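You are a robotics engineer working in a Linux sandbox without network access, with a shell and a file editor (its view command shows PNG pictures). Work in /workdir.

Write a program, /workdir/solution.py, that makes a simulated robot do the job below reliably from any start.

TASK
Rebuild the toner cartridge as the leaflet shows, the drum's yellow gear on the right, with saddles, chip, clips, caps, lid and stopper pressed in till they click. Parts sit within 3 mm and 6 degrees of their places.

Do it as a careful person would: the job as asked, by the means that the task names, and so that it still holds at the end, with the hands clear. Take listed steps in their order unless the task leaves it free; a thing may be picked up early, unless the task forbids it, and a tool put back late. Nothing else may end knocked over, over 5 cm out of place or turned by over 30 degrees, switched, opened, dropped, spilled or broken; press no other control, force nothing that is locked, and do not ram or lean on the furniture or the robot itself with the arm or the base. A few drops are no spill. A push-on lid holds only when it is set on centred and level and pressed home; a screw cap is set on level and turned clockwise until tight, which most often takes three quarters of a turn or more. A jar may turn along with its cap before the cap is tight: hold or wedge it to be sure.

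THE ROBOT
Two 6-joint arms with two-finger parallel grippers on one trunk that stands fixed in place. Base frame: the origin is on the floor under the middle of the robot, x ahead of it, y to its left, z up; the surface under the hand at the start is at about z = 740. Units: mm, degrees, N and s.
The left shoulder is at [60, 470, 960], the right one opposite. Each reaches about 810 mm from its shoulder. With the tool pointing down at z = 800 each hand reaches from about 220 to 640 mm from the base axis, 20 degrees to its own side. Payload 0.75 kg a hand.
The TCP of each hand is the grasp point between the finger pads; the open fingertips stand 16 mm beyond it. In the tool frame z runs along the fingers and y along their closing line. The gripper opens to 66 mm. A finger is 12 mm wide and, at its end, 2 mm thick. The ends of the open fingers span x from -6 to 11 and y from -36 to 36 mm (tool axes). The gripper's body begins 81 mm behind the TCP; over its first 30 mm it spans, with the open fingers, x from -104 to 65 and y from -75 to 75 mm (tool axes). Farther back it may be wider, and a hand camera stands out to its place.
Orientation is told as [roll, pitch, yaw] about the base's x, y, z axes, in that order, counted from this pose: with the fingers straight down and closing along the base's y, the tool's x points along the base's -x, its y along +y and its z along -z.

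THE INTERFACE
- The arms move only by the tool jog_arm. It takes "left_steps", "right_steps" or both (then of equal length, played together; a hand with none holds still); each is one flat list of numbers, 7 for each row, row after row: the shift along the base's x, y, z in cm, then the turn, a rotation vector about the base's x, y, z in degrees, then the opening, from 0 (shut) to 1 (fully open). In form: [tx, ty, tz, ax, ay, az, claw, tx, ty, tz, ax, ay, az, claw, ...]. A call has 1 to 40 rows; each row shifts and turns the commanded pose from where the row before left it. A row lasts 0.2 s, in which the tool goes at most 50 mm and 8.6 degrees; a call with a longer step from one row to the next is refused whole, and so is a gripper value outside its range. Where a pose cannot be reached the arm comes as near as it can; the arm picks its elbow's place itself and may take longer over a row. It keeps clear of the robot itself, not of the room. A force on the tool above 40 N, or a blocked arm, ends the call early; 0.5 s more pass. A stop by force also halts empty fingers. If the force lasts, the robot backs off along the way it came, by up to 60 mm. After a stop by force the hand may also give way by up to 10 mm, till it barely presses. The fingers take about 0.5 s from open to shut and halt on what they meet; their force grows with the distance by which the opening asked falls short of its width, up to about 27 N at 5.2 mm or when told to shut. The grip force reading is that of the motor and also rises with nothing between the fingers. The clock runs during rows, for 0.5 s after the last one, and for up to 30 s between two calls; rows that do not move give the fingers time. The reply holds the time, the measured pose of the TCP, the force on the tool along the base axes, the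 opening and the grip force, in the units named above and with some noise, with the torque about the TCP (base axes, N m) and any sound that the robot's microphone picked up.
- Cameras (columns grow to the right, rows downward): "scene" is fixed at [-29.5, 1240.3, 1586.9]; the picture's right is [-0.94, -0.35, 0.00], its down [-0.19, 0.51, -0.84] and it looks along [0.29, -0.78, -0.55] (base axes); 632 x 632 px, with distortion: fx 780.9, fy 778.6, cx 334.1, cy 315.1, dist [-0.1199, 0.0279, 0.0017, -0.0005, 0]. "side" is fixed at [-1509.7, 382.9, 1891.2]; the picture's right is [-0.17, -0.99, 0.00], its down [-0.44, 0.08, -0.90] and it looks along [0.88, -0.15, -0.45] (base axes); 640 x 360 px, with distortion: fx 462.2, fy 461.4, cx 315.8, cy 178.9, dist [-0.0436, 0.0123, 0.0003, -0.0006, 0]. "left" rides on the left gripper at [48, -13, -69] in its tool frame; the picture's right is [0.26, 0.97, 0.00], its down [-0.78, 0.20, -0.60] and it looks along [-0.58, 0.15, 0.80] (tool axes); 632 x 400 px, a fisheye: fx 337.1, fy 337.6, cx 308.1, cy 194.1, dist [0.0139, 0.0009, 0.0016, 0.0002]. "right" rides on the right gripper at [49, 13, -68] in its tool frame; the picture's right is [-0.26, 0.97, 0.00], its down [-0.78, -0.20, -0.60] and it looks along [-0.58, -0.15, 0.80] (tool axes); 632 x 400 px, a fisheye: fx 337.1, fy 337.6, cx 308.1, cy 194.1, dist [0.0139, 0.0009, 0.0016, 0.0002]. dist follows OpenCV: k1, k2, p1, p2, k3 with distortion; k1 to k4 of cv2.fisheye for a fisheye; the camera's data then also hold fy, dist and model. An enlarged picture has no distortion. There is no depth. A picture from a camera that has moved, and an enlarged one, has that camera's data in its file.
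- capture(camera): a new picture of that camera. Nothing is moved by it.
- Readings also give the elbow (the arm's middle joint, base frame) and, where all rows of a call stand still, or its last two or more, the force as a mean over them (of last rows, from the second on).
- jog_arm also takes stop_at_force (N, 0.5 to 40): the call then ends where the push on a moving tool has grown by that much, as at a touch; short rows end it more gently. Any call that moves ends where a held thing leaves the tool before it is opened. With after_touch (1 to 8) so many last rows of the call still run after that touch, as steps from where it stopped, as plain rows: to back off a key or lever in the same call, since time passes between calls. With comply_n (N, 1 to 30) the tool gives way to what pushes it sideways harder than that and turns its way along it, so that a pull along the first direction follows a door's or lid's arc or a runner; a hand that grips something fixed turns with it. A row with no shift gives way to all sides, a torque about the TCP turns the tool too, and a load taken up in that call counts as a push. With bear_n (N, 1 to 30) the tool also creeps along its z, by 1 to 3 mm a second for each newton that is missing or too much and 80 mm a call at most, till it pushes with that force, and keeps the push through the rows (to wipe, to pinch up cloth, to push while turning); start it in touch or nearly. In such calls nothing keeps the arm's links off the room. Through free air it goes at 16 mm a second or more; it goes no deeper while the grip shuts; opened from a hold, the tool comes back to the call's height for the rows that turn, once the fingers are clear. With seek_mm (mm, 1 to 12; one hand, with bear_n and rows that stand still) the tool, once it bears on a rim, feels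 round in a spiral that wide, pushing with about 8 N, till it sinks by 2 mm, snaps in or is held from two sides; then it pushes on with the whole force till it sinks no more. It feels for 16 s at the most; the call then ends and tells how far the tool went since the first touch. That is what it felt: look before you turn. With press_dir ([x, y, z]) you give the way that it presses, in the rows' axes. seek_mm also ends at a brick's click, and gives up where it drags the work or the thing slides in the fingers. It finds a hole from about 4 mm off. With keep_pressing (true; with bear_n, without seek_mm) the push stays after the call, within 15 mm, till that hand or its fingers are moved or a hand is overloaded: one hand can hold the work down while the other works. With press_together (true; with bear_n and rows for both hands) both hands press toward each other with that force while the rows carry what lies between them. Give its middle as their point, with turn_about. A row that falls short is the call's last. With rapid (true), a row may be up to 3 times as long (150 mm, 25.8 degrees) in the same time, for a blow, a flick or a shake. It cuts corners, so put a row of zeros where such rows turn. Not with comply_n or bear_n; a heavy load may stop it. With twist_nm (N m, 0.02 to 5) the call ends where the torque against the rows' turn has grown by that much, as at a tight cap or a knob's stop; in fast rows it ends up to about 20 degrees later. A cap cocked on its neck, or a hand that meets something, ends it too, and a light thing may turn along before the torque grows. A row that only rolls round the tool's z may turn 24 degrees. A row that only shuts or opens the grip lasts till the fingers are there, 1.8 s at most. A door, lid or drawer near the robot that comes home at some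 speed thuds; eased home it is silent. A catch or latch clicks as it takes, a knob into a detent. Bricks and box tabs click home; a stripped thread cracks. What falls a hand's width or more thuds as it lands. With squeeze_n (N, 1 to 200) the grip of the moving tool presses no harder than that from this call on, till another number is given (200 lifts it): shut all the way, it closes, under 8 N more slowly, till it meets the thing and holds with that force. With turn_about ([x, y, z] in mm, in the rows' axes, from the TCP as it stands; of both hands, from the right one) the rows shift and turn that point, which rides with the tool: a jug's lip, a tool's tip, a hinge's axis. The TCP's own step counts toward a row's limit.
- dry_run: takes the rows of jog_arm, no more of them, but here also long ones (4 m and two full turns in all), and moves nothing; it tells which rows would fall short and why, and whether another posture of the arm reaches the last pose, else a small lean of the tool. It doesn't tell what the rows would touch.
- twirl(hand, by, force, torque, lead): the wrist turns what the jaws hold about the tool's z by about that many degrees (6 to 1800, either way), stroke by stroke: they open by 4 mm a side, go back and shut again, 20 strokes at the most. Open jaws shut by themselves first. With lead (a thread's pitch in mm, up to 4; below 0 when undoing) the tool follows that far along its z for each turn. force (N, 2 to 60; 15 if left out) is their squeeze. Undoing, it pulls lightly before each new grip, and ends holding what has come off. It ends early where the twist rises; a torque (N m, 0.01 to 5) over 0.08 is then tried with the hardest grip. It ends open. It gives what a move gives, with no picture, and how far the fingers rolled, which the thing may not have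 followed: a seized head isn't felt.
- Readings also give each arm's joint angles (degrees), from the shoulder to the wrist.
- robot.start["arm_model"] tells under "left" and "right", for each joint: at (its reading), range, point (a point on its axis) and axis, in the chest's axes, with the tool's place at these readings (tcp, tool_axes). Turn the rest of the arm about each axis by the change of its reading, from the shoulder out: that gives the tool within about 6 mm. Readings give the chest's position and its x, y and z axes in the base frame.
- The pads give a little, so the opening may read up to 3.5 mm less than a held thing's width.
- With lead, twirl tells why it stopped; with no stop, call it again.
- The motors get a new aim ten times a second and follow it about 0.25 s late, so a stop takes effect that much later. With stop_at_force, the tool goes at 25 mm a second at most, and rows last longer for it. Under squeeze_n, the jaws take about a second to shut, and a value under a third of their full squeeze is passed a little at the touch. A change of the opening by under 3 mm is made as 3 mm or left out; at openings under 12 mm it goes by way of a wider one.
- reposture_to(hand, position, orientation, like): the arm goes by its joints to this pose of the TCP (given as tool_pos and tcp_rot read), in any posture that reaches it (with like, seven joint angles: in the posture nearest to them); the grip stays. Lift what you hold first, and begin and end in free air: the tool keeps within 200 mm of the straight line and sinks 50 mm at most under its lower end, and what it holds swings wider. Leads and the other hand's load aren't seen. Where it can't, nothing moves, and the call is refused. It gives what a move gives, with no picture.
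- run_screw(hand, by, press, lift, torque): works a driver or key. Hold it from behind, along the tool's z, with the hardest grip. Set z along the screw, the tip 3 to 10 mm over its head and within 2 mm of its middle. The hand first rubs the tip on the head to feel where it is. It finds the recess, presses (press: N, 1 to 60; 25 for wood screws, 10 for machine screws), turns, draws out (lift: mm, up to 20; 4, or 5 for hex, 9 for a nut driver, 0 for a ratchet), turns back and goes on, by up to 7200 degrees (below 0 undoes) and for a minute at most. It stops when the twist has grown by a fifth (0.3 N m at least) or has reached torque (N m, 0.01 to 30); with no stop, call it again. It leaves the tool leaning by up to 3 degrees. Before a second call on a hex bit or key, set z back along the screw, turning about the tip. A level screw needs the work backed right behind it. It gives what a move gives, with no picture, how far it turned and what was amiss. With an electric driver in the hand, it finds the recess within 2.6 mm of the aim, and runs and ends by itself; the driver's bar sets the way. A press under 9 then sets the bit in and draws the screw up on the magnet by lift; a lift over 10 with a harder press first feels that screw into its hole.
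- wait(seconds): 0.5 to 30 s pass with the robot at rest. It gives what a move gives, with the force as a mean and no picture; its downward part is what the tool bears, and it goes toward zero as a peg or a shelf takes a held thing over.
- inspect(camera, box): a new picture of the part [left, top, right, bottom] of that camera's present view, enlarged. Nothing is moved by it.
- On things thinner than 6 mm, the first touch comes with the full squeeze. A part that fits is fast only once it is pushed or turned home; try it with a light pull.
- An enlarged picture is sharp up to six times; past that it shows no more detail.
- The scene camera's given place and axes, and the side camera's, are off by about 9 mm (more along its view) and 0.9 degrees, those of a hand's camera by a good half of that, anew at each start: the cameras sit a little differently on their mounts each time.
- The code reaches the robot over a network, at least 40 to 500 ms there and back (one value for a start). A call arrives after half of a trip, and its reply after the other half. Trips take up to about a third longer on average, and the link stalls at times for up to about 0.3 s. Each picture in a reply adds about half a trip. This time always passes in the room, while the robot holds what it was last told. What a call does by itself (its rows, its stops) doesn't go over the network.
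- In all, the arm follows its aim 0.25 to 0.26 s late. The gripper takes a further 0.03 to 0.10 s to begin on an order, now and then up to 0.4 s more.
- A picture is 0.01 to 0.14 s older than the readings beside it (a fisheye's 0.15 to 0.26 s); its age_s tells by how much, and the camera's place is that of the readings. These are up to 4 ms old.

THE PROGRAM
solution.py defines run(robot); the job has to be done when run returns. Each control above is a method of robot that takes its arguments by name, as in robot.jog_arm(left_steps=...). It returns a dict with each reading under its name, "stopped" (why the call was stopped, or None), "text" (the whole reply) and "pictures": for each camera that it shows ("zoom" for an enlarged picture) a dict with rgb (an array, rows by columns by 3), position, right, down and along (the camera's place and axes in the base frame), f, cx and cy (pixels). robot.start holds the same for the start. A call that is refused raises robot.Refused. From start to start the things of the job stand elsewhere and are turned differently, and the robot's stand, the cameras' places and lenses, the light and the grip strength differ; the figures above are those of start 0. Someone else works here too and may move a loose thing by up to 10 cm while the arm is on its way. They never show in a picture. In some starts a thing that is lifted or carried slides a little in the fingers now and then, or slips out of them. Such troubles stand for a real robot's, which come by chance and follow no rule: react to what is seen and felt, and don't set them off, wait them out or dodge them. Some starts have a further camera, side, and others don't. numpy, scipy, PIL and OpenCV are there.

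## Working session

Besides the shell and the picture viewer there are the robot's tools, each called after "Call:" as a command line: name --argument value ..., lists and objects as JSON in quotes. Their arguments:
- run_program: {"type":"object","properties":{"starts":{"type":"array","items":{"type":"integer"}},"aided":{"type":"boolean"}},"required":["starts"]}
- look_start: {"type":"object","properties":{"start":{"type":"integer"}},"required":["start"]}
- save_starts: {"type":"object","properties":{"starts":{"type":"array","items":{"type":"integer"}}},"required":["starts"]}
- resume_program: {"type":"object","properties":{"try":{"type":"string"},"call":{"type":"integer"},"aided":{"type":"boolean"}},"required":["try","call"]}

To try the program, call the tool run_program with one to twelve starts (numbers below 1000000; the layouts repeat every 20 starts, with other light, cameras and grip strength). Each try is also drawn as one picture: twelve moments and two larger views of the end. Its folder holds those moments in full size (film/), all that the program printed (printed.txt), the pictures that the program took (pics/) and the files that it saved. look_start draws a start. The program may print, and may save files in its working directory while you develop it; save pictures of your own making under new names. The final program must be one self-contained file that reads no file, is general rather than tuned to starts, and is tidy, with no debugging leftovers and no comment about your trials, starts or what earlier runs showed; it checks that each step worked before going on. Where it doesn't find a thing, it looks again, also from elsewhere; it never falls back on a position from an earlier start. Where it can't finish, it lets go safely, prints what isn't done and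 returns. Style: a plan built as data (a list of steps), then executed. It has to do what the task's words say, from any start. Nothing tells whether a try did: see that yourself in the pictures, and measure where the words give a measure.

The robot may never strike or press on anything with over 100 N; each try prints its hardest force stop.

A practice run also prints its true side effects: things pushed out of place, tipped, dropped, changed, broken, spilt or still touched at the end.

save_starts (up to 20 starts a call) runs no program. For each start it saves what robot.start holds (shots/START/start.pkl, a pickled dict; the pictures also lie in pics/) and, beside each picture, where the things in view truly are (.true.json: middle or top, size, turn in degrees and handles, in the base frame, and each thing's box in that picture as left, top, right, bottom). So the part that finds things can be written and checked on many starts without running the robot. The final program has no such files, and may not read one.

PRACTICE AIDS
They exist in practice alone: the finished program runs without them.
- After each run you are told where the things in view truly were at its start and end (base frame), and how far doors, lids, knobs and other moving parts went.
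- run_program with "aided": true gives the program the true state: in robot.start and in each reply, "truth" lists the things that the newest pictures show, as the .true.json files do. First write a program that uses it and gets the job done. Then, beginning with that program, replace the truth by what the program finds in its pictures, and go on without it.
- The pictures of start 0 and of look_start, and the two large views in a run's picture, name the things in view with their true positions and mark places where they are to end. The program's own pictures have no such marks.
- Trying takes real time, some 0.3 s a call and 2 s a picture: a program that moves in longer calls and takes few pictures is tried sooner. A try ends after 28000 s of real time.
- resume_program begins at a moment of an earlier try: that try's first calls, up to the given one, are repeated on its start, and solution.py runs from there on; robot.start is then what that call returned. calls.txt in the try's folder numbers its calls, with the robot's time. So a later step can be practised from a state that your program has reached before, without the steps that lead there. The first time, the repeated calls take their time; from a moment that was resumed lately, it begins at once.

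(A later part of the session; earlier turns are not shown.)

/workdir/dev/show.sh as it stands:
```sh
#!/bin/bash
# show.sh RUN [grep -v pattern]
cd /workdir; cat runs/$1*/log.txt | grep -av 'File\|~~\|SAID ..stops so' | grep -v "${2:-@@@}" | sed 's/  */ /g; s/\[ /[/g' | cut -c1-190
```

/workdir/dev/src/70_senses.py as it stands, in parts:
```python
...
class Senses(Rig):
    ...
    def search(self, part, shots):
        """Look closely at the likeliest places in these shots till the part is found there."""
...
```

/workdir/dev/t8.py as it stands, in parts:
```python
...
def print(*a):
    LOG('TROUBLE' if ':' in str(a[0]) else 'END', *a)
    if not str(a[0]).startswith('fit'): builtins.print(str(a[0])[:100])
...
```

```bash
cd /workdir; cat dev/src/80_hands* dev/src/90_plan*
```

```text
# ---------------------------------------------------------------- taking, leaving and fitting

TIP = np.array([[3, 0, 14.0]])
STANDING = (4, 4, 0.7, 0.2, 0.2, 1)
# Where beside its seat, as the pictures have it, a part is tried in turn.
TRIES = [(0, 0), (0, 0), (1, 0), (-1, 0), (0, 1), (0, -1)]


class Hands(Planner):
    """The rig, able to move things."""
    under_way = None

    def grip(self, arm, opening):
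        arm.opening = opening
        arm.play(STILL * 3)

    def room(self, part, tool, width):
        """How wide the fingers may open round a part there."""
        around = self.obstacles([part])
        return min(FULL_GAP, width + next((play for play in (12, 9, 7, 5) if not touches(fingers(tool, width + play), around, 1)), 3.5))

    def move(self, arm, goal, pace=8.0):
        arm.follow(arm.line(arm.tool, goal, pace))

    def close_in(self, arm, goal, way):
        """Go on along the way to the goal; returns how far short of it the fingertips stay."""
        def short():
            return (apply(goal, TIP) - apply(arm.tool, TIP))[0] @ way

        arm.advance(way * short())
        if 1 < short() < 3:
            arm.advance(way * short())
        LOG('    close in', short(), (apply(arm.tool, TIP) - apply(goal, TIP))[0])
        return short()

    def take(self, part, transfer):
        """Close the hand on a part, after a last look at it from just above."""
        arm, grasp, planned = transfer.arm, transfer.grasp, part.pose
        self.park(arm.twin)
        arm.opening, part.sure = self.room(part, planned @ grasp, transfer.width), False
        self.travel(arm, planned @ grasp @ shift(-Z * BACK))
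        self.last_look(part, arm)
        goal = part.pose @ grasp
        LOG('  take', part.name, arm.hand, arm.opening, step_between(planned @ grasp, goal))
        arm.approach(goal @ shift(-Z * 20), goal[:3, 2], TIP, 0.9)
        if self.close_in(arm, goal, goal[:3, 2]) > 3:
            arm.relax()
            raise Trouble('the fingers met something beside the %s' % part.name)
        self.close_on(arm, part, transfer.width)
        LOG('    gripped', arm.gap, transfer.width, step_between(goal, arm.tool))
        arm.held, arm.grasp = part, grasp @ shift((inv(goal) @ arm.tool)[:3, 3] * (1, 0, 1))

    def close_on(self, arm, part, width):
        self.grip(arm, 0)
        if not max(width - 3.5, 0.5) < arm.gap < width + 2:
            self.release(arm, part, max(arm.gap, width))
            raise Trouble('the fingers missed the %s' % part.name)

    def release(self, arm, part, width):
        self.things()
        arm.held = None
        self.grip(arm, self.room(part, arm.tool, width))
        self.move(arm, arm.tool @ shift(-Z * 15), 4)
        self.move(arm, arm.tool @ shift(Z * (15 - BACK)))

    def in_hand(self, arm, shots):
        """A model of the held part as the shots have it between the fingers, where it may have slid or turned."""
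        part, tool = arm.held, arm.tool
        model = Model(part.solid, tool @ inv(arm.grasp), (2.5, 0.7, 1.5, 1.5, 4, 1.5), tool[:3, :3])
        pose, found = best_fit(model, [], shots, 3)
        if found < 0.65:
            step = 5 if part.kind.long else 12
            slid = [tool @ moved_about(inv(arm.grasp), TIP[0], np.array([x, 0, z, 0, tilt, 0]))
                    for x, z, tilt in product((-4, 0, 4), (0, 4, 8), (-step, 0, step))]
            pose, found = best_fit(model, slid, shots, 3)
        LOG('    in hand', part.name, found, step_between(inv(tool) @ model.pose @ shift(part.solid.middle), inv(tool) @ pose @ shift(part.solid.middle)), arm.gap)
        DUMP('hand', [(part.name, shot, model.pose, pose) for shot in shots])
        return model._replace(pose=pose) if found > 0.35 else model

    def check_grasp(self, arm):
        self.things()
        shot = self.shoot(arm, bounds(arm.held.solid, arm.held.pose, 8))
        arm.grasp = inv(self.in_hand(arm, [shot]).pose) @ arm.tool

    def put_down(self, part, transfer):
        arm = transfer.arm
        self.travel(arm, shift(Z * LIFT) @ transfer.end @ arm.grasp)
        self.check_grasp(arm)
        goal = transfer.end @ arm.grasp
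        arm.approach(shift(Z * 9) @ goal, -Z, TIP, 3)
        self.close_in(arm, shift(-Z) @ goal, -Z)
        self.release(arm, part, transfer.width)
        part.pose, part.sure = shift(*(part.middle - apply(transfer.end, part.solid.middle))[:2], 0) @ transfer.end, True

    def shell_near(self, shot):
        """The shell's pose in a shot that shows some of it, from about where it should be."""
        shell = Model(self.shell.solid, self.shell.pose, STANDING)
        turned = [spun(shell.pose, self.shell.middle, angle) for angle in (-1.5, 0, 1.5)]
        pose, found = best_fit(shell, slide(shell.solid, turned, shot, 10)[:2], [shot], 2.5)
        if found < 0.68:
            pose, _ = best_fit(shell._replace(pose=pose), shell.pose @ about(Z, 60) @ shift(X * 3) @ inv(about(Z, 60)), [shot], 2.5)
        return pose

    def watch(self, part, eyes, model_of):
        """Look at a part at the shell from these arms, and fit the shell and a model of the part to their shots.
        Sets the shell's pose as the first camera has it; returns the part's pose and the share of its edges found."""
        self.things()
        shots = [self.shoot(eye, bounds(part.solid, part.pose, 14 if part.kind.long else 36)) for eye in eyes]
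        seen = [self.shell_near(shot) for shot in shots]
        LOG('    shell', *[step_between(self.shell.pose, pose) for pose in seen])
        DUMP('shell', [('shell', shot, self.shell.pose, pose) for shot, pose in zip(shots, seen)])
        for shot, pose in zip(shots, seen):
            shot.camera = seen[0] @ inv(pose) @ shot.camera
        (pose, found), result = fit_all([Model(self.shell.solid, seen[0], STANDING), model_of(shots)], shots, 2, loose=True)
        LOG('    joint', found, result[1], step_between(self.shell.pose, pose))
        if found < 0.4:
            raise Trouble('the shell is not where it was')
        self.shell.pose = pose
        return result

    def watch_held(self, arm, eyes):
        pose, found = self.watch(arm.held, eyes, partial(self.in_hand, arm))
        if found < 0.35:
            raise Trouble('the %s cannot be made out in the hand' % arm.held.name)
        arm.grasp = inv(pose) @ arm.tool

    def observer(self, arm, part):
        """Bring the other arm's camera to watch the part; a list of that arm, if it can."""
        self.things()
        own = unit(part.middle - (arm.tool @ arm.mount)[:3, 3])

        def alike(other, poses):
            return 2 * (unit(part.middle - (poses @ other.mount)[:, :3, 3]) @ own) ** 2

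        ends = part.solid.skin[np.abs(part.solid.skin[:, 0]) > 85] if part.kind.long else part.solid.skin
        top = apply(part.pose, thinned(ends, 24))
        other = self.face([arm.twin], top, (260, 320) if part.kind.long else (170, 230, 290), (15, 30, 45, 58), [part], alike, 0.8)
        LOG('    observer', other is not None)
        return [other] if other else []

    def insert(self, part, transfer):
        """Bring the held part to its seat, press it home if it is one that clicks, and let go."""
        arm, seat = transfer.arm, shift(-Z * part.drop) @ inv(self.place) @ transfer.end
        self.shell.sure = False

        def above(height, aside=(0, 0)):
            return self.shell.pose @ shift(*aside, height) @ seat @ arm.grasp

        def miss():
            return apply(inv(self.shell.pose) @ arm.tool @ inv(arm.grasp), part.ends) - apply(seat, part.ends)

        def check_room():
            low = above(1 if part.push else part.drop + 4)
            if arm.strain(low) == np.inf or touches(arm.bodies(arm.solve(low), arm.gap + 1), self.obstacles([part])):
                raise Trouble('the %s sits askew in the fingers' % part.name)

        self.travel(arm, above(LIFT + part.drop))
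        self.watch_held(arm, [arm])
        check_room()
        self.move(arm, above(part.entry + 11), 6)
        eyes = [arm] + self.observer(arm, part)
        for aside in TRIES:
            self.watch_held(arm, eyes)
            check_room()
            arm.approach(above(part.entry + 3.5, aside), -Z, apply(inv(arm.grasp), part.ends), 0.8 if part.kind.long else 0.6)
            lead = arm.aim - arm.angles
            arm.advance(-Z * (miss()[:, 2].mean() - (part.entry - 3 if part.push else part.drop - 0.5)))
            LOG('  down', aside, miss().ravel())
            if part.push:
                self.press(arm, lead, miss)
                LOG('  pressed', self.latched, miss().ravel())
                if not self.latched:
                    self.watch_held(arm, eyes)
                    LOG('  rests', miss().ravel())
                if not self.latched and (np.abs(miss()) < (1.5, 1.5, min(part.entry - 2.5, 4))).all():
                    self.press(arm, self.grip_higher(arm, transfer.width), miss)
                    LOG('  pressed', self.latched, miss().ravel())
            else:
                if miss()[:, 2].mean() > part.drop + 1:
                    arm.advance(-Z * min(miss()[:, 2].mean() - part.drop, 4))
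                arm.relax()
                self.watch_held(arm, eyes)
                LOG('  rests', miss().ravel())
            if self.latched if part.push else miss()[:, 2].max() < (part.entry + part.drop) / 2:
                break
            self.move(arm, shift(Z * (part.entry + 11 - miss()[:, 2].min())) @ arm.tool, 4)
        else:
            raise Trouble('the %s does not go into its place' % part.name)
        if part.push:
            self.shell.pose = self.shell.pose @ shift(*miss().mean(0)[:2], 0)
        self.release(arm, part, transfer.width)
        if not part.push and not self.seated(part, eyes) and not self.seated(part, self.onlookers(part)):
            raise Trouble('the %s has not sunk into its seat' % part.name)
        self.mark(part, True)

    def onlookers(self, part):
        """Bring both cameras to where they see a part in the shell from above; a list of the arms that got there."""
        self.withdraw()
        arm = self.find_shell()
        return [arm] + self.observer(arm, part)

    def seated(self, part, eyes):
        """Whether a part that was only laid in has sunk into its seat at both ends."""
        seat, middle = part.seat, apply(part.seat, part.solid.middle)

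        def lying(shots):
            model = Model(part.solid, self.shell.pose @ seat, (2, 2, 2, 3, 3, 3))
            raised = [self.shell.pose @ moved_about(seat, middle, np.r_[0, 0, (a + b) / 2, 0, np.degrees((a - b) / 250), 0])
                      for a, b in product((0, part.entry / 2, part.entry), repeat=2) if a or b]
            return model._replace(pose=best_fit(model, raised, shots, 3)[0])

        part.pose = self.shell.pose @ seat
        part.pose, found = self.watch(part, eyes, lying)
        miss = apply(inv(self.shell.pose) @ part.pose, part.ends) - apply(seat, part.ends)
        LOG('  seated', found, miss.ravel())
        part.sure = found > 0.5
        return part.sure and np.abs(miss[:, :2]).max() < 3 and miss[:, 2].max() < 3

    def mark(self, part, fitted):
        """A part that is fitted counts as a piece of the shell."""
        part.fitted = fitted
        self.shell.solid = Solid(SHAPES['shell'] + [p._replace(a=apply(other.seat, p.a), b=apply(other.seat, p.b))
                                                    for other in self.parts if other.fitted for p in other.solid.pieces], 1.5)

    def grip_higher(self, arm, width):
        """Take a part that stands in its place anew, a little higher up. Returns the joints' lead downward."""
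        self.things()
        part, tool = arm.held, arm.tool
        self.grip(arm, self.room(part, tool, width))
        arm.approach(shift(Z * 3) @ tool, -Z, TIP, 1.0)
        lead = arm.aim - arm.angles
        self.close_on(arm, part, width)
        arm.grasp = inv(part.pose) @ arm.tool
        LOG('    higher', step_between(tool, arm.tool), arm.gap)
        return lead

    def press(self, arm, lead, miss):
        """Push the held part straight down, ever harder till it clicks unless it has missed its guide, and ease off."""
        contact, part = arm.tool, arm.held
        for force in range(4, part.push + 1, 4):
            felt = np.linalg.norm(arm.reply[arm.hand + '_contact_force'])
            if self.latched or felt > 34 or force > 12 and miss()[:, 2].max() > part.entry + 1:
                break
            self.things()
            level = shift(Z * (arm.tool - contact)[2, 3]) @ contact
            arm.command([arm.solve(level) + lead + arm.yielding(part.middle, -Z * force)] * 3)
            LOG('    press', force, (apply(arm.tool, TIP) - apply(contact, TIP))[0], np.array(arm.reply[arm.hand + '_contact_force']), arm.gap)
        arm.relax()

    def carry(self, part, direct=True):
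        """Make the next transfer of a part on its way to its seat."""
        transfer = self.next_transfer(part, direct)
        self.under_way = part, transfer
        self.sounds.clear()
        self.take(part, transfer)
        self.move(transfer.arm, shift(Z * LIFT) @ transfer.arm.tool, 6)
        self.check_grasp(transfer.arm)
        (self.insert if transfer.final else self.put_down)(part, transfer)
        self.under_way = None

    def position_shell(self):
        """Slide the shell to where both arms reach it, after clearing its way."""
        shell, self.place = self.shell, self.workplace()
        LOG('workplace', shell.pose[:3, 3], self.place[:3, 3])
        if self.place is shell.pose:
            return
        for part in self.parts:
            if not part.fitted and touches([part.body], self.track(self.place), 10):
                self.carry(part, direct=False)
        around = self.obstacles([shell])
        start, end = (Stand(self.arms, shell.kind, pose, around + [Body(shell.solid, pose)]) for pose in (shell.pose, self.place))
        start.shun(shell.failed)
        _, chain = cheapest_chain(start, [], end, True)
        if chain:
            transfer = self.transfer_of(shell.kind, chain)
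            self.under_way = shell, transfer
            self.take(shell, transfer)
            self.move(transfer.arm, self.place @ transfer.grasp, 6)
            self.release(transfer.arm, shell, transfer.width)
            self.under_way = None
            self.find_shell()
        self.place = shell.pose

    def install(self, part):
        """Bring a part into its seat, by way of the table if it has to be taken anew, and see that it stays there."""
        for _ in range(6):
            self.catch_up()
            if not part.fitted:
                self.position_shell()
                self.carry(part)
            elif part.push and not self.latched:
                self.mark(part, False)
                raise Trouble('the %s has come out again' % part.name)
            else:
                return
        raise Trouble('the %s does not come to lie as it should' % part.name)

    def recover(self):
        """After trouble: put back what is still held, and draw the hands up from the table."""
        part, transfer = self.under_way or (None, None)
        for arm in self.arms:
            self.grip(arm, arm.opening)
            if part and part.push and self.latched:
                self.mark(part, True)
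            if arm.held and (arm.gap < 0.5 or part is self.shell or part.fitted):
                self.release(arm, part, transfer.width)
            if apply(arm.tool, TIP)[0, 2] < TABLE + 70:
                self.move(arm, shift(Z * LIFT) @ arm.tool if arm.held else arm.tool @ shift(-Z * BACK), 6)
        if part:
            if transfer.arm.held:
                self.put_down(part, transfer._replace(end=transfer.start))
            part.failed.append(transfer)
        self.under_way, self.shell.sure = None, False

    def withdraw(self):
        for arm in self.arms:
            self.park(arm)
# ---------------------------------------------------------------- the job

Step = namedtuple('Step', 'name action tries')


def leaflet():
    """The parts in the leaflet's order, each with its seat in the shell."""
    return [
        Part('chip', (-69.85, -69.05, 4), entry=8, push=24),
        Part('white saddle', (-108, -27.95, 4), entry=5, push=28),
        Part('blue saddle', (108, -27.95, 4), entry=5, push=28),
        Part('charge roller', (0, -27.95, 16.5), entry=8.5),
        Part('developer roller', (0, 4.15, 27), entry=20),
        Part('drum', (0, -16.9, 32), entry=20, drop=5),
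        Part('auger', (0, 39.2, 16), entry=19, drop=11),
        Part('lid', (0, 38.7, 27), entry=5, push=36),
        Part('wiper', (0, -48.5, 29.8), entry=11.2),
        Part('stopper', (85, 38.7, 30), entry=6, push=32),
        Part('cap', (-127.5, -8.35, 40.2), entry=7, push=24),
        Part('cap', (127.5, -8.35, 40.2), entry=7, push=24),
        Part('clip', (-112, -48.5, 31.8), entry=9.2, push=28),
        Part('clip', (112, -48.5, 31.8), entry=9.2, push=28),
        Part('cover', (0, -8.35, 45.8), entry=7.6),
    ]


def plan_for(hands):
    return [Step('calibrate the arms on the shell', hands.calibrate, 3),
            Step('look the table over', hands.survey, 3),
            *[Step('fit the ' + part.name, partial(hands.install, part), 8) for part in hands.parts],
            Step('draw the hands back', hands.withdraw, 3)]


def succeeds(step, hands):
    """Try a step till it works, recovering after each trouble."""
    for attempt in range(step.tries):
        try:
            if attempt:
                hands.recover()
            step.action()
            return True
        except (Trouble, hands.robot.Refused, np.linalg.LinAlgError) as trouble:
            print('%s: %s' % (step.name, trouble))
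    return False


def execute(plan, hands):
    for k, step in enumerate(plan):
        if not succeeds(step, hands):
            succeeds(Step('let go', hands.recover, 3), hands)
            succeeds(plan[-1], hands)
            print('Not done: %s.' % ', '.join(rest.name for rest in plan[k:]))
            return
    print('The cartridge is rebuilt.')


def run(robot):
    hands = Hands(robot, leaflet())
    execute(plan_for(hands), hands)
```

```bash
cd /workdir; cat dev/mk.sh dev/build.sh dev/sh.sh dev/lib.py dev/devlog.py 2>/dev/null; ls dev
```

```text
#!/bin/bash
# mk.sh LAST [run step]: dev build that ends after step LAST, resumed from the state saved in that run before that step
cd /workdir; python3 - "$@" <<'PY'
import sys,glob,zlib,base64,re
a=sys.argv[1:]; blob=b''
if len(a)>1:
    d=glob.glob('runs/%s*'%a[1])[0]; c=int(re.search(r'\[(\d+)\] STATE %s\n'%a[2],open(d+'/log.txt').read()).group(1)); print('resume',d,'call',c)
    blob=base64.b85encode(zlib.compress(open(d+'/state%04d.pkl'%c,'rb').read()))
open('dev/blob.py','w').write('LAST = %s\nBLOB = %r\n'%(a[0],blob))
PY
dev/build.sh dev/devlog.py dev/blob.py ${MAIN:-dev/t8.py}
#!/bin/bash
# build.sh [extra files]: concatenates the sources into solution.py
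cd /workdir; python3 - "$@" <<'PY'
import glob,sys
open('solution.py','w').write('\n\n\n'.join(open(f).read().strip('\n') for f in sorted(glob.glob('dev/src/*.py'))+sys.argv[1:])+'\n')
PY
python3 -m py_compile solution.py && wc -l solution.py; rm -rf __pycache__
#!/bin/bash
# sh.sh RUN LO HI
cd /workdir; dev/show.sh $1 'matches\|fits\|solved\|calib\|workplace' | awk -F'[][]' -v a=$2 -v b=$3 '$2>=a && $2<=b' | cut -c1-${W:-150}
import glob as _g, os as _o
for _f in sorted(_g.glob('/workdir/dev/src/*.py')): exec(compile(open(_f).read(),_f,'exec'))
import json,pickle,glob,time,sys
from PIL import Image, ImageDraw
np.set_printoptions(precision=2,suppress=True,linewidth=170)
def LOG(*a): print(*[round(float(x),2) if isinstance(x,(float,np.floating)) else x for x in a])
def survey_shots(run): return [Shot(l,c,[Body(FINGER,p,m) for p,m in sc]) for l,c,sc in pickle.load(open(f'/workdir/runs/{run}/survey.pkl','rb'))]
def truth(start): return json.load(open(f'/workdir/shots/{start%20}/pics/000_scene.true.json'))['things']
def mosaic(shots,h=742,res=2.0):
    g=np.mgrid[850:150:-res,700:-700:-res]; P=np.c_[g.reshape(2,-1).T,np.full(g[0].size,h)]; acc=0;W=1e-9
    for s in shots:
        w=(s.sees(P)*(300/np.linalg.norm(P-s.eye,axis=1))**16).reshape(g[0].shape)[...,None]
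        acc=acc+w*cv2.remap(s.lens['rgb'],s.project(P).reshape(*g[0].shape,2).astype('f4'),None,1); W=W+w
    return (acc/W).astype('u1')
def DUMP(*a): pass
@cache
def solid_named(n):
    if isinstance(n,str): return KINDS[n].solid if n in KINDS else globals()[n]
    P=KINDS['shell'].solid.pieces
    for p in leaflet():
        if len(P)<n: P=P+[q._replace(a=apply(p.seat,q.a),b=apply(p.seat,q.b)) for q in p.solid.pieces]
    return Solid(P,1.5)
def _rich(o):
    if isinstance(o,dict) and o.get('shot'):
        return Shot({k:(cv2.imdecode(v,1) if k=='rgb' else v) for k,v in o['lens'].items()},o['camera'],[Body(solid_named(n),p,m) for n,p,m in o['screens']])
    return [_rich(x) for x in o] if isinstance(o,list) else o
def dumps(run,tag=None):
    with open(glob.glob(f'/workdir/runs/{run}*')[0]+'/dump.pkl','rb') as f:
        while True:
            try: t,c,o=pickle.load(f)
            except EOFError: return
            if tag is None or t in tag.split('|'): yield t,c,_rich(o)
def draw(shot,items,size=420,gamma=.7,text=''):
    a=((shot.lens['rgb']/255.)**gamma*255).astype('u1'); k=size/a.shape[1]; a=cv2.resize(a,None,fx=k,fy=k,interpolation=cv2.INTER_AREA)
    for n,(S,T) in enumerate(items):
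        if T is None: continue
        p,_=shot.edges(S,T,1500)
        if len(p):
            for x,y in (shot.project(apply(T,p))+.5)*k-.5: cv2.circle(a,(int(x*16),int(y*16)),8,[(255,0,0),(0,255,255),(255,0,255)][n%3],-1,cv2.LINE_AA,4)
    cv2.putText(a,text,(3,14),0,.45,(255,0,255)); return np.pad(a,((0,size-a.shape[0]),(0,0),(0,0)))
def sheet(ims,cols=4):
    ims=list(ims)
    while len(ims)%cols: ims.append(ims[0]*0)
    Image.fromarray(np.concatenate([np.concatenate(ims[k:k+cols],1) for k in range(0,len(ims),cols)])).save('/workdir/dev/m.png')
NAME={'cartridge shell':'shell','toner auger':'auger','imaging drum':'drum','drum wiper':'wiper','drum cover':'cover','white roller saddle':'white saddle','blue roller saddle':'blue saddle','wiper clip':'clip','bearing cap':'cap','counter chip':'chip','hopper lid':'lid','hopper stopper':'stopper'}
def sub(f,a,b):
    f=glob.glob('/workdir/dev/src/'+f+'*')[0]; s=open(f).read(); assert s.count(a)==1,(f,a,s.count(a)); open(f,'w').write(s.replace(a,b))
def surveys():
    for d in sorted(glob.glob('/workdir/runs/*')):
        run=d.split('/')[-1]; st=int(run.split('start')[1])
        if _o.path.exists(d+'/survey.pkl'): yield run,st,survey_shots(run)
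        elif _o.path.exists(d+'/dump.pkl') and (run[:3] in('021','023') or run>'035'):
            x=next(dumps(run,'survey'),None)
            if x: yield run,st,x[2]
def true_rest(t):
    k=KINDS[NAME.get(t['name'],t['name'])]; c=t['centre']
    rest=k.rests[0] if k.long or t['tilt']==0 and k.name in('clip','stopper') or t['tilt']==90 else k.rests[1]
    return k,(shift(0,0,16)@rest if k.rolls and c[2]>760 else rest)
def restore(run,call):
    """offline rig at a saved state; arms follow perfectly and record their paths"""
    g=globals(); keep={k:g[k] for k in('LOG','DUMP')}; exec(open('/workdir/dev/devlog.py').read(),g); g.update(keep)
    class R: start={}
    r,step=RESTORE(Hands,R(),open(glob.glob(f'/workdir/runs/{run}*')[0]+'/state%04d.pkl'%call,'rb').read()); r.paths=[]
    def follow(a,path,hold=False,trust=1): r.paths.append((a,[a.angles]+list(path))); a.reading=path[-1]-a.offset
    for a in r.arms: a.follow=partial(follow,a)
    return r
def clearance(bodies,obst):
    return min(float(o.solid.depth(apply(inv(o.pose)@b.pose,b.solid.probes)).min()) for b in bodies for o in obst)
import pickle, time, traceback, os, builtins
np.set_printoptions(precision=2, suppress=True, linewidth=220)
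CALLS = [0]
def LOG(*a):
    with open('log.txt', 'a') as f: builtins.print('[%d]' % CALLS[0], *[round(float(x), 2) if isinstance(x, (float, np.floating)) else x for x in a], file=f)
def _plain(o):
    if isinstance(o, View):
        names = {id(k.solid): n for n, k in KINDS.items()}; names.update({id(globals()[n]): n for n in ('FINGER', 'PALM', 'UPPER_LINK', 'FORE_LINK')})
        return dict(shot=True, lens={k: (cv2.imencode('.png', v)[1] if k == 'rgb' else v) for k, v in o.lens.items()}, camera=o.camera, screens=[(names.get(id(b.solid)) or len(b.solid.pieces), b.pose, b.margin) for b in o.screens])
    return [_plain(x) for x in o] if isinstance(o, (list, tuple)) else o
def DUMP(tag, o):
    with open('dump.pkl', 'ab') as f: pickle.dump((tag, CALLS[0], _plain(o)), f)
class Counted:
    def __init__(s, robot): s.r = robot; s.start = robot.start; s.Refused = robot.Refused
    def __getattr__(s, name):
        def call(**k):
            CALLS[0] += 1
            reply = getattr(s.r, name)(**k)
            said = SAID(reply) if name == 'jog_arm' else None
            if said: LOG('    SAID', said)
            return reply
        return call
def SAID(reply): return [l for l in reply['text'].split('\n') if not l.startswith(('left', 'right', 'time_s', 'chest', 'head', 'stops so far'))]
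import io, zlib, base64
def _statics():
    d = {('kind', n): k for n, k in KINDS.items()}; d.update({('solid', n): k.solid for n, k in KINDS.items()}); d['unknown'] = UNKNOWN.solid
    return d
def SAVE(rig, step):
    ids = {id(v): k for k, v in _statics().items()}; ids[id(rig.robot)] = 'robot'
    class P(pickle.Pickler):
        def persistent_id(s, o):
            if id(o) in ids: return ids[id(o)]
            if isinstance(o, Solid): return ('pieces', [tuple(p) for p in o.pieces])
            if isinstance(o, np.ndarray) and o.ndim == 3 and o.dtype == 'u1': return ('zeros', o.shape)
    plain = dict(rig={k: v for k, v in vars(rig).items() if k not in ('arms', 'parts', 'shell', 'rack', 'background', 'under_way')}, background=[tuple(b) for b in rig.background],
                 arms=[{k: v for k, v in vars(a).items() if k not in ('twin', 'held', 'reply')} for a in rig.arms], parts=[(p.pose, p.fitted, p.sure) for p in [rig.shell, rig.rack, *rig.parts]], step=step, calls=CALLS[0])
    b = io.BytesIO(); P(b).dump(plain); open('state%04d.pkl' % CALLS[0], 'wb').write(b.getvalue()); LOG('STATE', step)
def RESTORE(cls, robot, blob):
    class U(pickle.Unpickler):
        def persistent_load(s, k):
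            if k == 'robot': return robot
            if k[0] == 'pieces': return Solid([Piece(*p) for p in k[1]], 200)
            if k[0] == 'zeros': return np.zeros(k[1], 'u1')
            return _statics()[k]
    s = U(io.BytesIO(blob)).load(); start = robot.start
    robot.start = dict(pictures=dict(left=None, right=None), **{h + k: v for h in ('left', 'right') for k, v in (('_tcp_rot', [0, 0, 0]), ('_tool_pos', [300, 0, 900]), ('_finger_gap', 66))})
    rig = cls(robot, leaflet()); vars(rig).update(s['rig']); rig.background = [Body(*b) for b in s['background']]
    for a, v in zip(rig.arms, s['arms']): vars(a).update(v); a.sounds = rig.sounds
    for p, v in zip([rig.shell, rig.rack, *rig.parts], s['parts']): p.pose, p.fitted, p.sure = v
    for p in rig.parts:
        if p.fitted: rig.shell.solid = rig.shell.solid; PIECES = rig.shell.solid.pieces + [q._replace(a=apply(p.seat, q.a), b=apply(p.seat, q.b)) for q in p.solid.pieces]; rig.shell.solid = type('S', (), dict(pieces=PIECES))
    if any(p.fitted for p in rig.parts): rig.shell.solid = Solid(rig.shell.solid.pieces, 1.5)
    for a, v in zip(rig.arms, s['arms']):
        if v.get('aim') is None: a.aim = a.angles
    CALLS[0] = s['calls']; return rig, s['step']
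a1.py
a2.py
a3.py
ba.pkl
ba.py
base.py
big.py
blob.py
build.sh
cal.py
devlog.py
ed.py
ffing.py
ffing0.py
ffing2.py
fhand.py
fing.pkl
fkin.py
fkin2.py
fkin3.py
fkin4.py
flong.py
frack.py
froll.py
fshell.py
fsmall.py
geo.py
kin.py
kin_012_start16.pkl
kin_012_start3.pkl
kin_012_start5.pkl
lib.py
m.png
m1.png
mk.sh
mont.py
mount.pkl
paints.pkl
paints.py
paints2.py
photo.py
pic.py
plansim.py
plot.py
ps1.txt
ps2.txt
psall.sh
r0.txt
r1.txt
rank.py
sh.sh
sheet.py
shell.pkl
show.sh
small.pkl
smoke.py
src
src_v1
src_v2
src_v3
t1.py
t10.py
t11.py
t2.py
t3.py
t4.py
t5.py
t6.py
t7.py
t8.py
t9.py
t_a.py
t_b.py
t_c.py
t_h.py
t_i.py
true16.py
v1.py
vd.py
wire.py
zm.py
```

```bash
cd /workdir; cat dev/t8.py dev/t_h.py dev/t_i.py dev/big.py dev/vd.py dev/show.sh dev/ed.py; cp -r dev/src dev/src_v4; ls runs | tail -20
```

```text
import builtins
def print(*a):
    LOG('TROUBLE' if ':' in str(a[0]) else 'END', *a)
    if not str(a[0]).startswith('fit'): builtins.print(str(a[0])[:100])
def run(robot):
    t = time.process_time(); robot = Counted(robot)
    r, first = RESTORE(Hands, robot, zlib.decompress(base64.b85decode(BLOB))) if BLOB else (Hands(robot, leaflet()), 0)
    def wrap(k, step):
        def action():
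            LOG('STEP', k, step.name); step.action(); SAVE(r, k + 1)
        return step._replace(action=action)
    plan = [wrap(k, s) for k, s in enumerate(plan_for(r))]
    try: execute(plan[first:LAST + 1] + plan[max(LAST + 1, len(plan) - 1):], r)
    except Exception: LOG('CRASH', traceback.format_exc()[-900:]); builtins.print(traceback.format_exc()[-300:])
    LOG('cpu', time.process_time() - t)
exec(open('/workdir/dev/lib.py').read())
L=LOG; LOG=lambda *a:None
TIPP=np.array([3,0,14.])
def tool_of(shot):
    a,b=shot.screens[:2]; T=a.pose.copy(); T[:3,3]=(a.pose[:3,3]+b.pose[:3,3])/2; return T
def closeups(runs):
    for run in runs:
        sh=set()
        for t,c,o in dumps(run,'hand|shell'):
            if t=='shell': sh.add(c)
            elif c not in sh: yield run,c,o[0]
def hyp(kind,tool,prior,shots,guesses):
    out=[]
    for g in [prior,*guesses]:
        p,f=fit_all([Model(kind.solid,g,(2.5,0.7,1.5,1.5,4,1.5),tool[:3,:3])],shots,3)[0]
        out.append((f,np.mean([s.colour_match(kind.solid,p) for s in shots]),p))
    return out
if __name__=='__main__':
  rng=np.random.default_rng(0)
  for run,c,(n,shot,a,b) in closeups(sys.argv[1:]):
    k=KINDS[n]
    if k.long: continue
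    tool=tool_of(shot); (f0,c0,b),=hyp(k,tool,b,[shot],[])
    if f0<.66 or rng.random()<.5: continue
    s=np.array([rng.uniform(-6,6),0,rng.uniform(-6,4),0,rng.uniform(-20,20),0])
    prior=tool@moved_about(inv(tool)@b,TIPP,s)
    G=[tool@moved_about(inv(tool)@prior,TIPP,np.array([x,0,z,0,t,0.])) for x,z,t in product((-4,0,4),(-3,3),(-14,0,14))]
    H=hyp(k,tool,prior,[shot],G)
    def err(p): d=step_between(b@shift(k.solid.middle),p@shift(k.solid.middle)); return np.linalg.norm(d[:3]),np.linalg.norm(d[3:])
    ok=[err(p)[0]<2 and err(p)[1]<6 for _,_,p in H]; sc=[f+.4*cc for f,cc,_ in H]; j=int(np.argmax(sc))
    print(run[-2:],c,n[:7],'true %.2f %.2f'%(f0,c0),'own',int(ok[0]),'%.2f %.2f'%H[0][:2],'best',int(ok[j]),'%.2f %.2f'%H[j][:2],'err %.1f %.0f'%err(H[j][2]),'wrongmax %.2f'%max([x for x,o in zip(sc,ok) if not o],default=0))
__name__='x'; exec(open('/workdir/dev/t_h.py').read())
for run in sys.argv[1:]:
    seen={}
    for t,c,o in dumps(run,'hand'):
        n=o[0][0]; k=KINDS[n]
        key=(n,len(o))
        if not k.long or seen.get(key,0)>=1: continue
        seen[key]=seen.get(key,0)+1
        shots=[x[1] for x in o]; b=o[0][3]; tool=tool_of(shots[0])
        H=hyp(k,tool,b,shots,[b@shift(X*d) for d in(-9,-4.5,4.5,9)])
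        print(run[-2:],c,n[:7].ljust(7),len(o),' | '.join('%4.1f %.2f %.2f'%((inv(b)@p)[0,3],f,cc) for f,cc,p in H))
import re,sys,glob
for d in sorted(glob.glob('/workdir/runs/%s*'%sys.argv[1])):
    L=open(d+'/log.txt',errors='ignore').read().split('\n'); shell={l.split()[0] for l in L if re.match(r'\[\d+\]\s+shell ',l)}; n=0; own=None
    for l in L:
        if ' fits ' in l: own=(own or [])+[l]; 
        m=re.match(r'(\[\d+\])\s+in hand (.*?) ([\d.]+) \[(.*)\]',l)
        if m and m[1] not in shell:
            v=[float(x) for x in m[4].split()]; n+=1
            if max(map(abs,v[:3]))>2.2 or max(map(abs,v[3:]))>4 or float(m[3])<.65: print(d[-7:],m[1],m[2],m[3],v,[re.sub(' +',' ',o.split('fits')[1])[:12] for o in own if o.startswith(m[1])])
    print(d[-7:],n,'close-ups')
exec(open('/workdir/dev/lib.py').read())
run,tags,lo,hi=sys.argv[1],sys.argv[2],int(sys.argv[3]),int(sys.argv[4])
ims=[]
for t,c,o in dumps(run,tags):
    if lo<=c<=hi:
        for it in (o if isinstance(o[0],list) else [o]):
            n,shot,a,b=it[:4]
            ims.append(draw(shot,[(max((x.solid for x in shot.screens),key=lambda S:len(S.pieces)) if n=='shell' else KINDS[n].solid,b)] if len(sys.argv)<6 else [],text='%d %s %s'%(c,t,n)))
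sheet(ims[:16])
#!/bin/bash
# show.sh RUN [grep -v pattern]
cd /workdir; cat runs/$1*/log.txt | grep -av 'File\|~~\|SAID ..stops so' | grep -v "${2:-@@@}" | sed 's/  */ /g; s/\[ /[/g' | cut -c1-190
import glob
def _f(f): return glob.glob('/workdir/dev/src/'+f+'*')[0]
def sub(f,a,b):
    f=_f(f); s=open(f).read(); assert s.count(a)==1,(f,a,s.count(a)); open(f,'w').write(s.replace(a,b))
def redef(f,name,text):
    """replace the def/class called name (with its body) by text"""
    import re
    f=_f(f); L=open(f).read().split('\n'); idx=[i for i,l in enumerate(L) if re.match(r'\s*(def|class) '+name+r'\b',l)]; assert len(idx)==1,(name,idx)
    i=idx[0]; ind=len(L[i])-len(L[i].lstrip()); j=i+1
    while j<len(L) and (not L[j].strip() or len(L[j])-len(L[j].lstrip())>ind): j+=1
    while not L[j-1].strip(): j-=1
    new=text.strip('\n').split('\n') if text.strip() else []
    open(f,'w').write('\n'.join(L[:i]+new+L[j+(0 if new else 1):]))
035_start42
035_start43
036_start40
036_start41
036_start42
036_start43
037_start41
038_start1
039_start40
039_start42
039_start43
039_start44
040_start45
040_start46
040_start47
040_start48
040_start49
040_start50
040_start51
040_start52
```

```bash
cd /workdir; W=150 dev/sh.sh 040_start49 330 470
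```

```text
[330] approach 4 0.29
[331] close in 0.35 [0.61 1.14 0.36]
[332] gripped 13.2 14 [0.6 1.25 0.15 -0.03 -0.04 0.09]
[334] in hand blue saddle 0.96 [-0.63 0.29 0.52 0.01 0.16 -0.03] 13.2
[336] in hand blue saddle 0.94 [-0.11 0.06 0.18 -0.01 0.04 -0.04] 13.2
[337] approach 1 1.97
[338] close in 0.62 [0.03 -1.65 0.62]
[341] plan blue saddle 3.65 L(350,168,up0)45°w14=1.8 L(375,-117,up2)45°w14=1.9
[343] last look blue saddle 1.32 [-0.66 -0.48 0.31 -0.03 0.05 -0.53]
[343] take blue saddle left 26 [-0.78 -0.34 0.33 -0.03 0.05 -0.53]
[345] approach 2 0.16
[346] close in -0.47 [0.32 0.2 -0.3 ]
[347] gripped 13.2 14 [0.5 0.27 -0.32 0.25 0.01 -0.27]
[349] in hand blue saddle 0.91 [-0.56 0.26 -0.12 -0.86 -0.08 0.07] 13.2
[353] shell [-0.75 0.07 -0.32 0.11 0.02 0.07]
[353] in hand blue saddle 0.88 [0.03 -0.14 0.08 -0.06 -0.18 0.1 ] 13.2
[353] joint 0.67 0.89 [-0.74 0.06 -0.31 0.14 0.01 0.07]
[355] observer True
[357] shell [0.23 -0.43 0.19 -0.05 -0.07 -0.06] [0.61 1.14 -0.01 0.02 -0.08 0.07]
[357] in hand blue saddle 0.87 [0.25 -0.05 -0.3 0.23 -0.19 -0.03] 13.2
[357] joint 0.75 0.89 [0.21 -0.42 0.18 -0.05 -0.13 -0.04]
[360] approach 3 0.33
[361] down (0, 0) [-0.01 0.61 2.1 -0.01 0.61 2.1 ]
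[362] press 4 [0.15 -0.25 -0.92] [-2.4 4.2 5.3] 13.2
[363] press 8 [0.29 -0.37 -1.1 ] [1.4 0.1 8.2] 13.2
[364] press 12 [0.19 -0.29 -1.25] [-2.6 3.9 13.6] 13.2
[365] SAID ['heard: snap']
[365] press 16 [0.22 -0.14 -2.07] [0.1 -1.1 16.1] 13.2
[366] pressed True [1.7 1.19 1.23 1.7 1.19 1.23]
[371] find shell 0.72 [-1.62 -0.89 0.51 0.28 -0.15 -0.4 ]
[371] STATE 5
[371] STEP 5 fit the charge roller
[371] plan charge roller 0.05 L(419,251,up2)8°w12=0.0 L(375,-12,up2)8°w12=0.0
[375] last look charge roller 1.36 [1.46 -1.37 -0.52 0.03 0. 0.06]
[375] take charge roller left 24 [1.46 -1.37 -0.52 0.03 0. 0.06]
[377] approach 2 0.74
[378] close in 0.99 [0.47 -0.95 0.86]
[379] gripped 10.8 12 [0.68 -0.9 0.63 0.17 -0.05 -0.09]
[381] in hand charge roller 1.0 [0.03 0.22 -0.08 0.02 0.03 -0.07] 10.8
[385] shell [0.16 0.15 0.33 -0. -0.04 0.14]
[385] in hand charge roller 1.0 [0.02 0.01 -0.06 0.01 0.37 -0.07] 10.8
[385] joint 0.84 1.0 [0.16 0.15 0.42 0. -0.08 0.15]
[388] observer True
[390] shell [0.09 0.01 -0.06 -0.02 -0.04 -0.1 ] [-0.03 1.2 1.11 0.05 0.02 -0.32]
[390] in hand charge roller 0.95 [1.73 -0.19 -0.85 0.02 -0.52 0.08] 10.8
[390] joint 0.77 0.95 [0.09 0.01 -0.07 -0.03 -0.07 -0.1 ]
[396] approach 6 0.57
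[397] down (0, 0) [-0.01 -0.01 -0.57 -0.01 0.31 0.51]
[400] shell [0.24 0.17 0.08 -0.01 0. -0.01] [-0.01 1.18 1.01 0.02 0.09 -0.2 ]
[400] in hand charge roller 0.86 [0.03 0.01 0.07 0.09 -0.26 0.01] 10.8
[400] joint 0.75 0.84 [0.24 0.18 0.08 -0.02 0.03 0. ]
[400] rests [0.19 -0.32 -0.07 0.19 -0.04 -0.04]
[405] shell [-0.31 -0.19 0.06 0.07 -0.03 -0.02] [-0.22 0.94 0.87 0.08 0.11 -0.25]
[405] joint 0.74 0.88 [-0.31 -0.2 0.01 0.1 -0.02 -0.02]
[405] seated 0.88 [0.23 -0.31 -0.15 0.23 0.05 -0.07]
[407] find shell 0.66 [-0.63 0.21 0.2 0.18 -0.07 -0.01]
[407] STATE 6
[407] STEP 6 fit the developer roller
[407] plan developer roller 0.1 L(522,270,up2)7°w14=0.0 L(407,-12,up2)12°w14=0.1
[411] last look developer roller 1.12 [-0.19 2.24 -0.78 0.08 0.02 0. ]
[411] take developer roller left 26 [-0.19 2.23 -0.78 0.08 0.02 0. ]
[412] approach 1 0.18
[413] close in -0.18 [-0.57 -0.83 -0.27]
[414] gripped 13.2 14 [-0.45 -0.63 -0.35 0.22 0.11 -0.14]
[416] in hand developer roller 1.0 [-0.35 0.25 -0.91 -0.09 0.94 -0.42] 13.2
[419] shell [0.93 -0.73 0.03 -0.05 -0.02 -0.05]
[419] in hand developer roller 1.0 [-0.52 -0.05 -1.12 -0.1 0.84 -0.32] 13.2
[419] joint 0.7 1.0 [0.93 -0.73 0.02 -0.1 -0.03 -0.07]
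[422] observer True
[424] shell [0.55 -0.48 -0.85 0.01 0.06 -0.11] [-1.37 -0.1 -0.51 0.16 0.01 0.14]
[424] in hand developer roller 0.67 [2.48 0.17 0.45 -0.01 -0.62 0.13] 13.2
[424] joint 0.68 0.64 [0.16 -0.22 -0.44 0.07 0.02 -0.06]
[425] approach 1 0.64
[426] down (0, 0) [1.1 0.52 1.48 1.11 0.26 -0.03]
[429] shell [0.13 -0.44 0.39 0.05 -0.08 -0.02] [-1.11 0.15 -0.13 0.14 0.04 0.07]
[429] in hand developer roller 0.87 [-0.27 -0.01 0.31 -0.09 0.43 0.15] 13.2
[429] joint 0.71 0.9 [-0.07 -0.45 0.65 0.12 -0.08 0.06]
[429] rests [0.75 0.4 0.75 0.75 0.38 1.33]
[434] shell [1.07 1.39 -0.71 0.1 0.12 -0.06] [1.82 0.19 -0.62 0.04 0.06 -0.08]
[434] joint 0.73 0.92 [1.06 1.39 -0.71 0.17 0.17 -0.03]
[434] seated 0.92 [0.83 0.13 0.08 0.83 0.23 0.36]
[436] find shell 0.58 [0.72 -1.23 0.46 0.31 0.18 -0.03]
[436] STATE 7
[436] STEP 7 fit the drum
[436] plan drum 0.34 L(573,279,up2)0°w24=0.1 L(388,-13,up2)20°w24=0.3
[440] last look drum 1.2 [-0.59 0.28 0.86 -0.06 -0.01 0.27]
[440] take drum left 36 [-0.58 0.3 0.86 -0.06 -0.01 0.27]
[441] approach 1 0.65
[442] close in -1.66 [-0.9 1.22 -1.67]
[443] gripped 22.8 24 [-0.82 1.2 -1.87 -0.02 0.23 0.28]
[445] in hand drum 0.91 [-0.24 0.2 0.9 0.05 -0.39 0.24] 22.8
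[448] shell [-0.37 -0.44 -0.2 0.09 -0.01 -0.18]
[448] in hand drum 0.91 [0.2 -0.16 -1.97 -0.05 0.94 -0.28] 22.8
[448] joint 0.59 0.9 [-0.36 -0.44 -0.22 0.12 -0.02 -0.17]
[451] observer True
[453] shell [0.51 1.17 0.49 -0.02 -0.05 0.16] [0.1 0.71 -0.07 0.05 0.06 0.14]
[453] in hand drum 0.84 [0.09 0.18 0.55 -0.19 -0.36 -0.08] 22.8
[453] joint 0.72 0.84 [0.4 1.23 0.69 0.01 -0.01 0.17]
[457] approach 4 0.48
[458] down (0, 0) [-0.07 0.51 4.61 -0.07 -0.09 4.66]
[461] shell [0.34 -2.31 -0.06 0.12 0.03 0.1 ] [-0.28 -0.62 -0.92 0.04 0.01 -0.03]
[461] in hand drum 0.79 [-2.12 -0.04 0.74 -0.53 0.15 0.02] 22.8
[461] joint 0.72 0.8 [0.33 -2.28 -0.07 0.2 0.05 0.13]
[461] rests [-0.83 -0.05 4. -0.83 -0.49 3.49]
[466] shell [0.01 1.19 0.24 -0.09 -0.05 0.04] [-1.01 1.71 -0.82 -0.1 -0.01 -0.12]
[466] joint 0.7 0.87 [0.03 1.24 0.21 -0.1 -0.07 0.03]
[466] seated 0.87 [-0.7 -0.22 0.29 -0.71 -0.41 -0.08]
[468] find shell 0.62 [-0.26 0.11 0.04 0.29 0.14 -0.14]
[468] STATE 8
[468] STEP 8 fit the auger
[468] plan auger 0.78 L(471,260,up2)7°w14=0.3 L(445,-14,up2)8°w14=0.5
```

```bash
cd /workdir; for d in runs/039* runs/040*; do echo -n "${d: -7} "; grep -a "STEP\|heard" $d/log.txt | python3 -c "
import sys,re
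o=[];last=None
for l in sys.stdin:
    m=re.search(r'STEP (\d+)',l)
    if m:
        if m[1]!=last: o.append(' '+m[1]+':'); last=m[1]
    else: o.append(re.search(r'heard: (.*?)\'',l)[1].replace('snap','S').replace('pop','p').replace(', ','+')+'.')
print(''.join(x for x,y in zip(o,o[1:]+[' ']) if not (x.endswith(':') and y.startswith(' '))))"; done; grep -ah "SAID" runs/040*/log.txt | sed 's/^\[[0-9]*\] *//' | sed 's/[0-9.-]\+/N/g' | sort | uniq -c | sort -rn | cut -c1-260 | head -20
```

```text
start40  2:S. 3:S. 4:S. 9:S. 11:S. 12:S. 13:S.p.S. 14:S. 15:S.
start42  2:S. 3:S. 4:S.
start43  2:S. 3:S. 4:S.
start44  2:S. 3:S. 4:S. 8:thud.
start45  2:S. 3:S. 4:S. 9:S. 11:S. 12:S. 13:S. 14:S. 15:S.
start46  2:S. 3:S. 4:S. 9:S. 11:S.
start47  2:S. 3:S. 4:S. 9:S. 11:S. 12:S.p.S. 13:S.
start48  2:S. 3:S. 4:S. 9:S. 11:S. 12:S. 13:S. 14:S. 15:S.p.
start49  2:S. 3:S. 4:S. 9:S. 11:S. 12:S. 13:S. 14:S. 15:S.
start50  2:S. 3:S. 4:S. 9:S. 11:S. 12:S. 13:S. 14:S.
start51  2:S. 3:S. 4:S. 9:S. 11:S. 12:S. 13:S. 14:S. 15:S.
start52  2:S. 3:S. 4:S. 9:S. 11:S. 12:thud+thud.
     62 SAID ['heard: snap']
      3 SAID ['stopped in row N (left hand): the force on the tool passed its limit at N N (the readings are from after the stop); the commanded pose is now the measured one']
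      2 SAID ['heard: pop']
      1 SAID ['stopped in row N (right hand): the held thing left the tool; the commanded pose is now the measured one']
      1 SAID ['stopped in row N (right hand): the force on the tool passed its limit at N N (the readings are from after the stop); the commanded pose is now the measured one']
      1 SAID ['heard: thud, thud']
```

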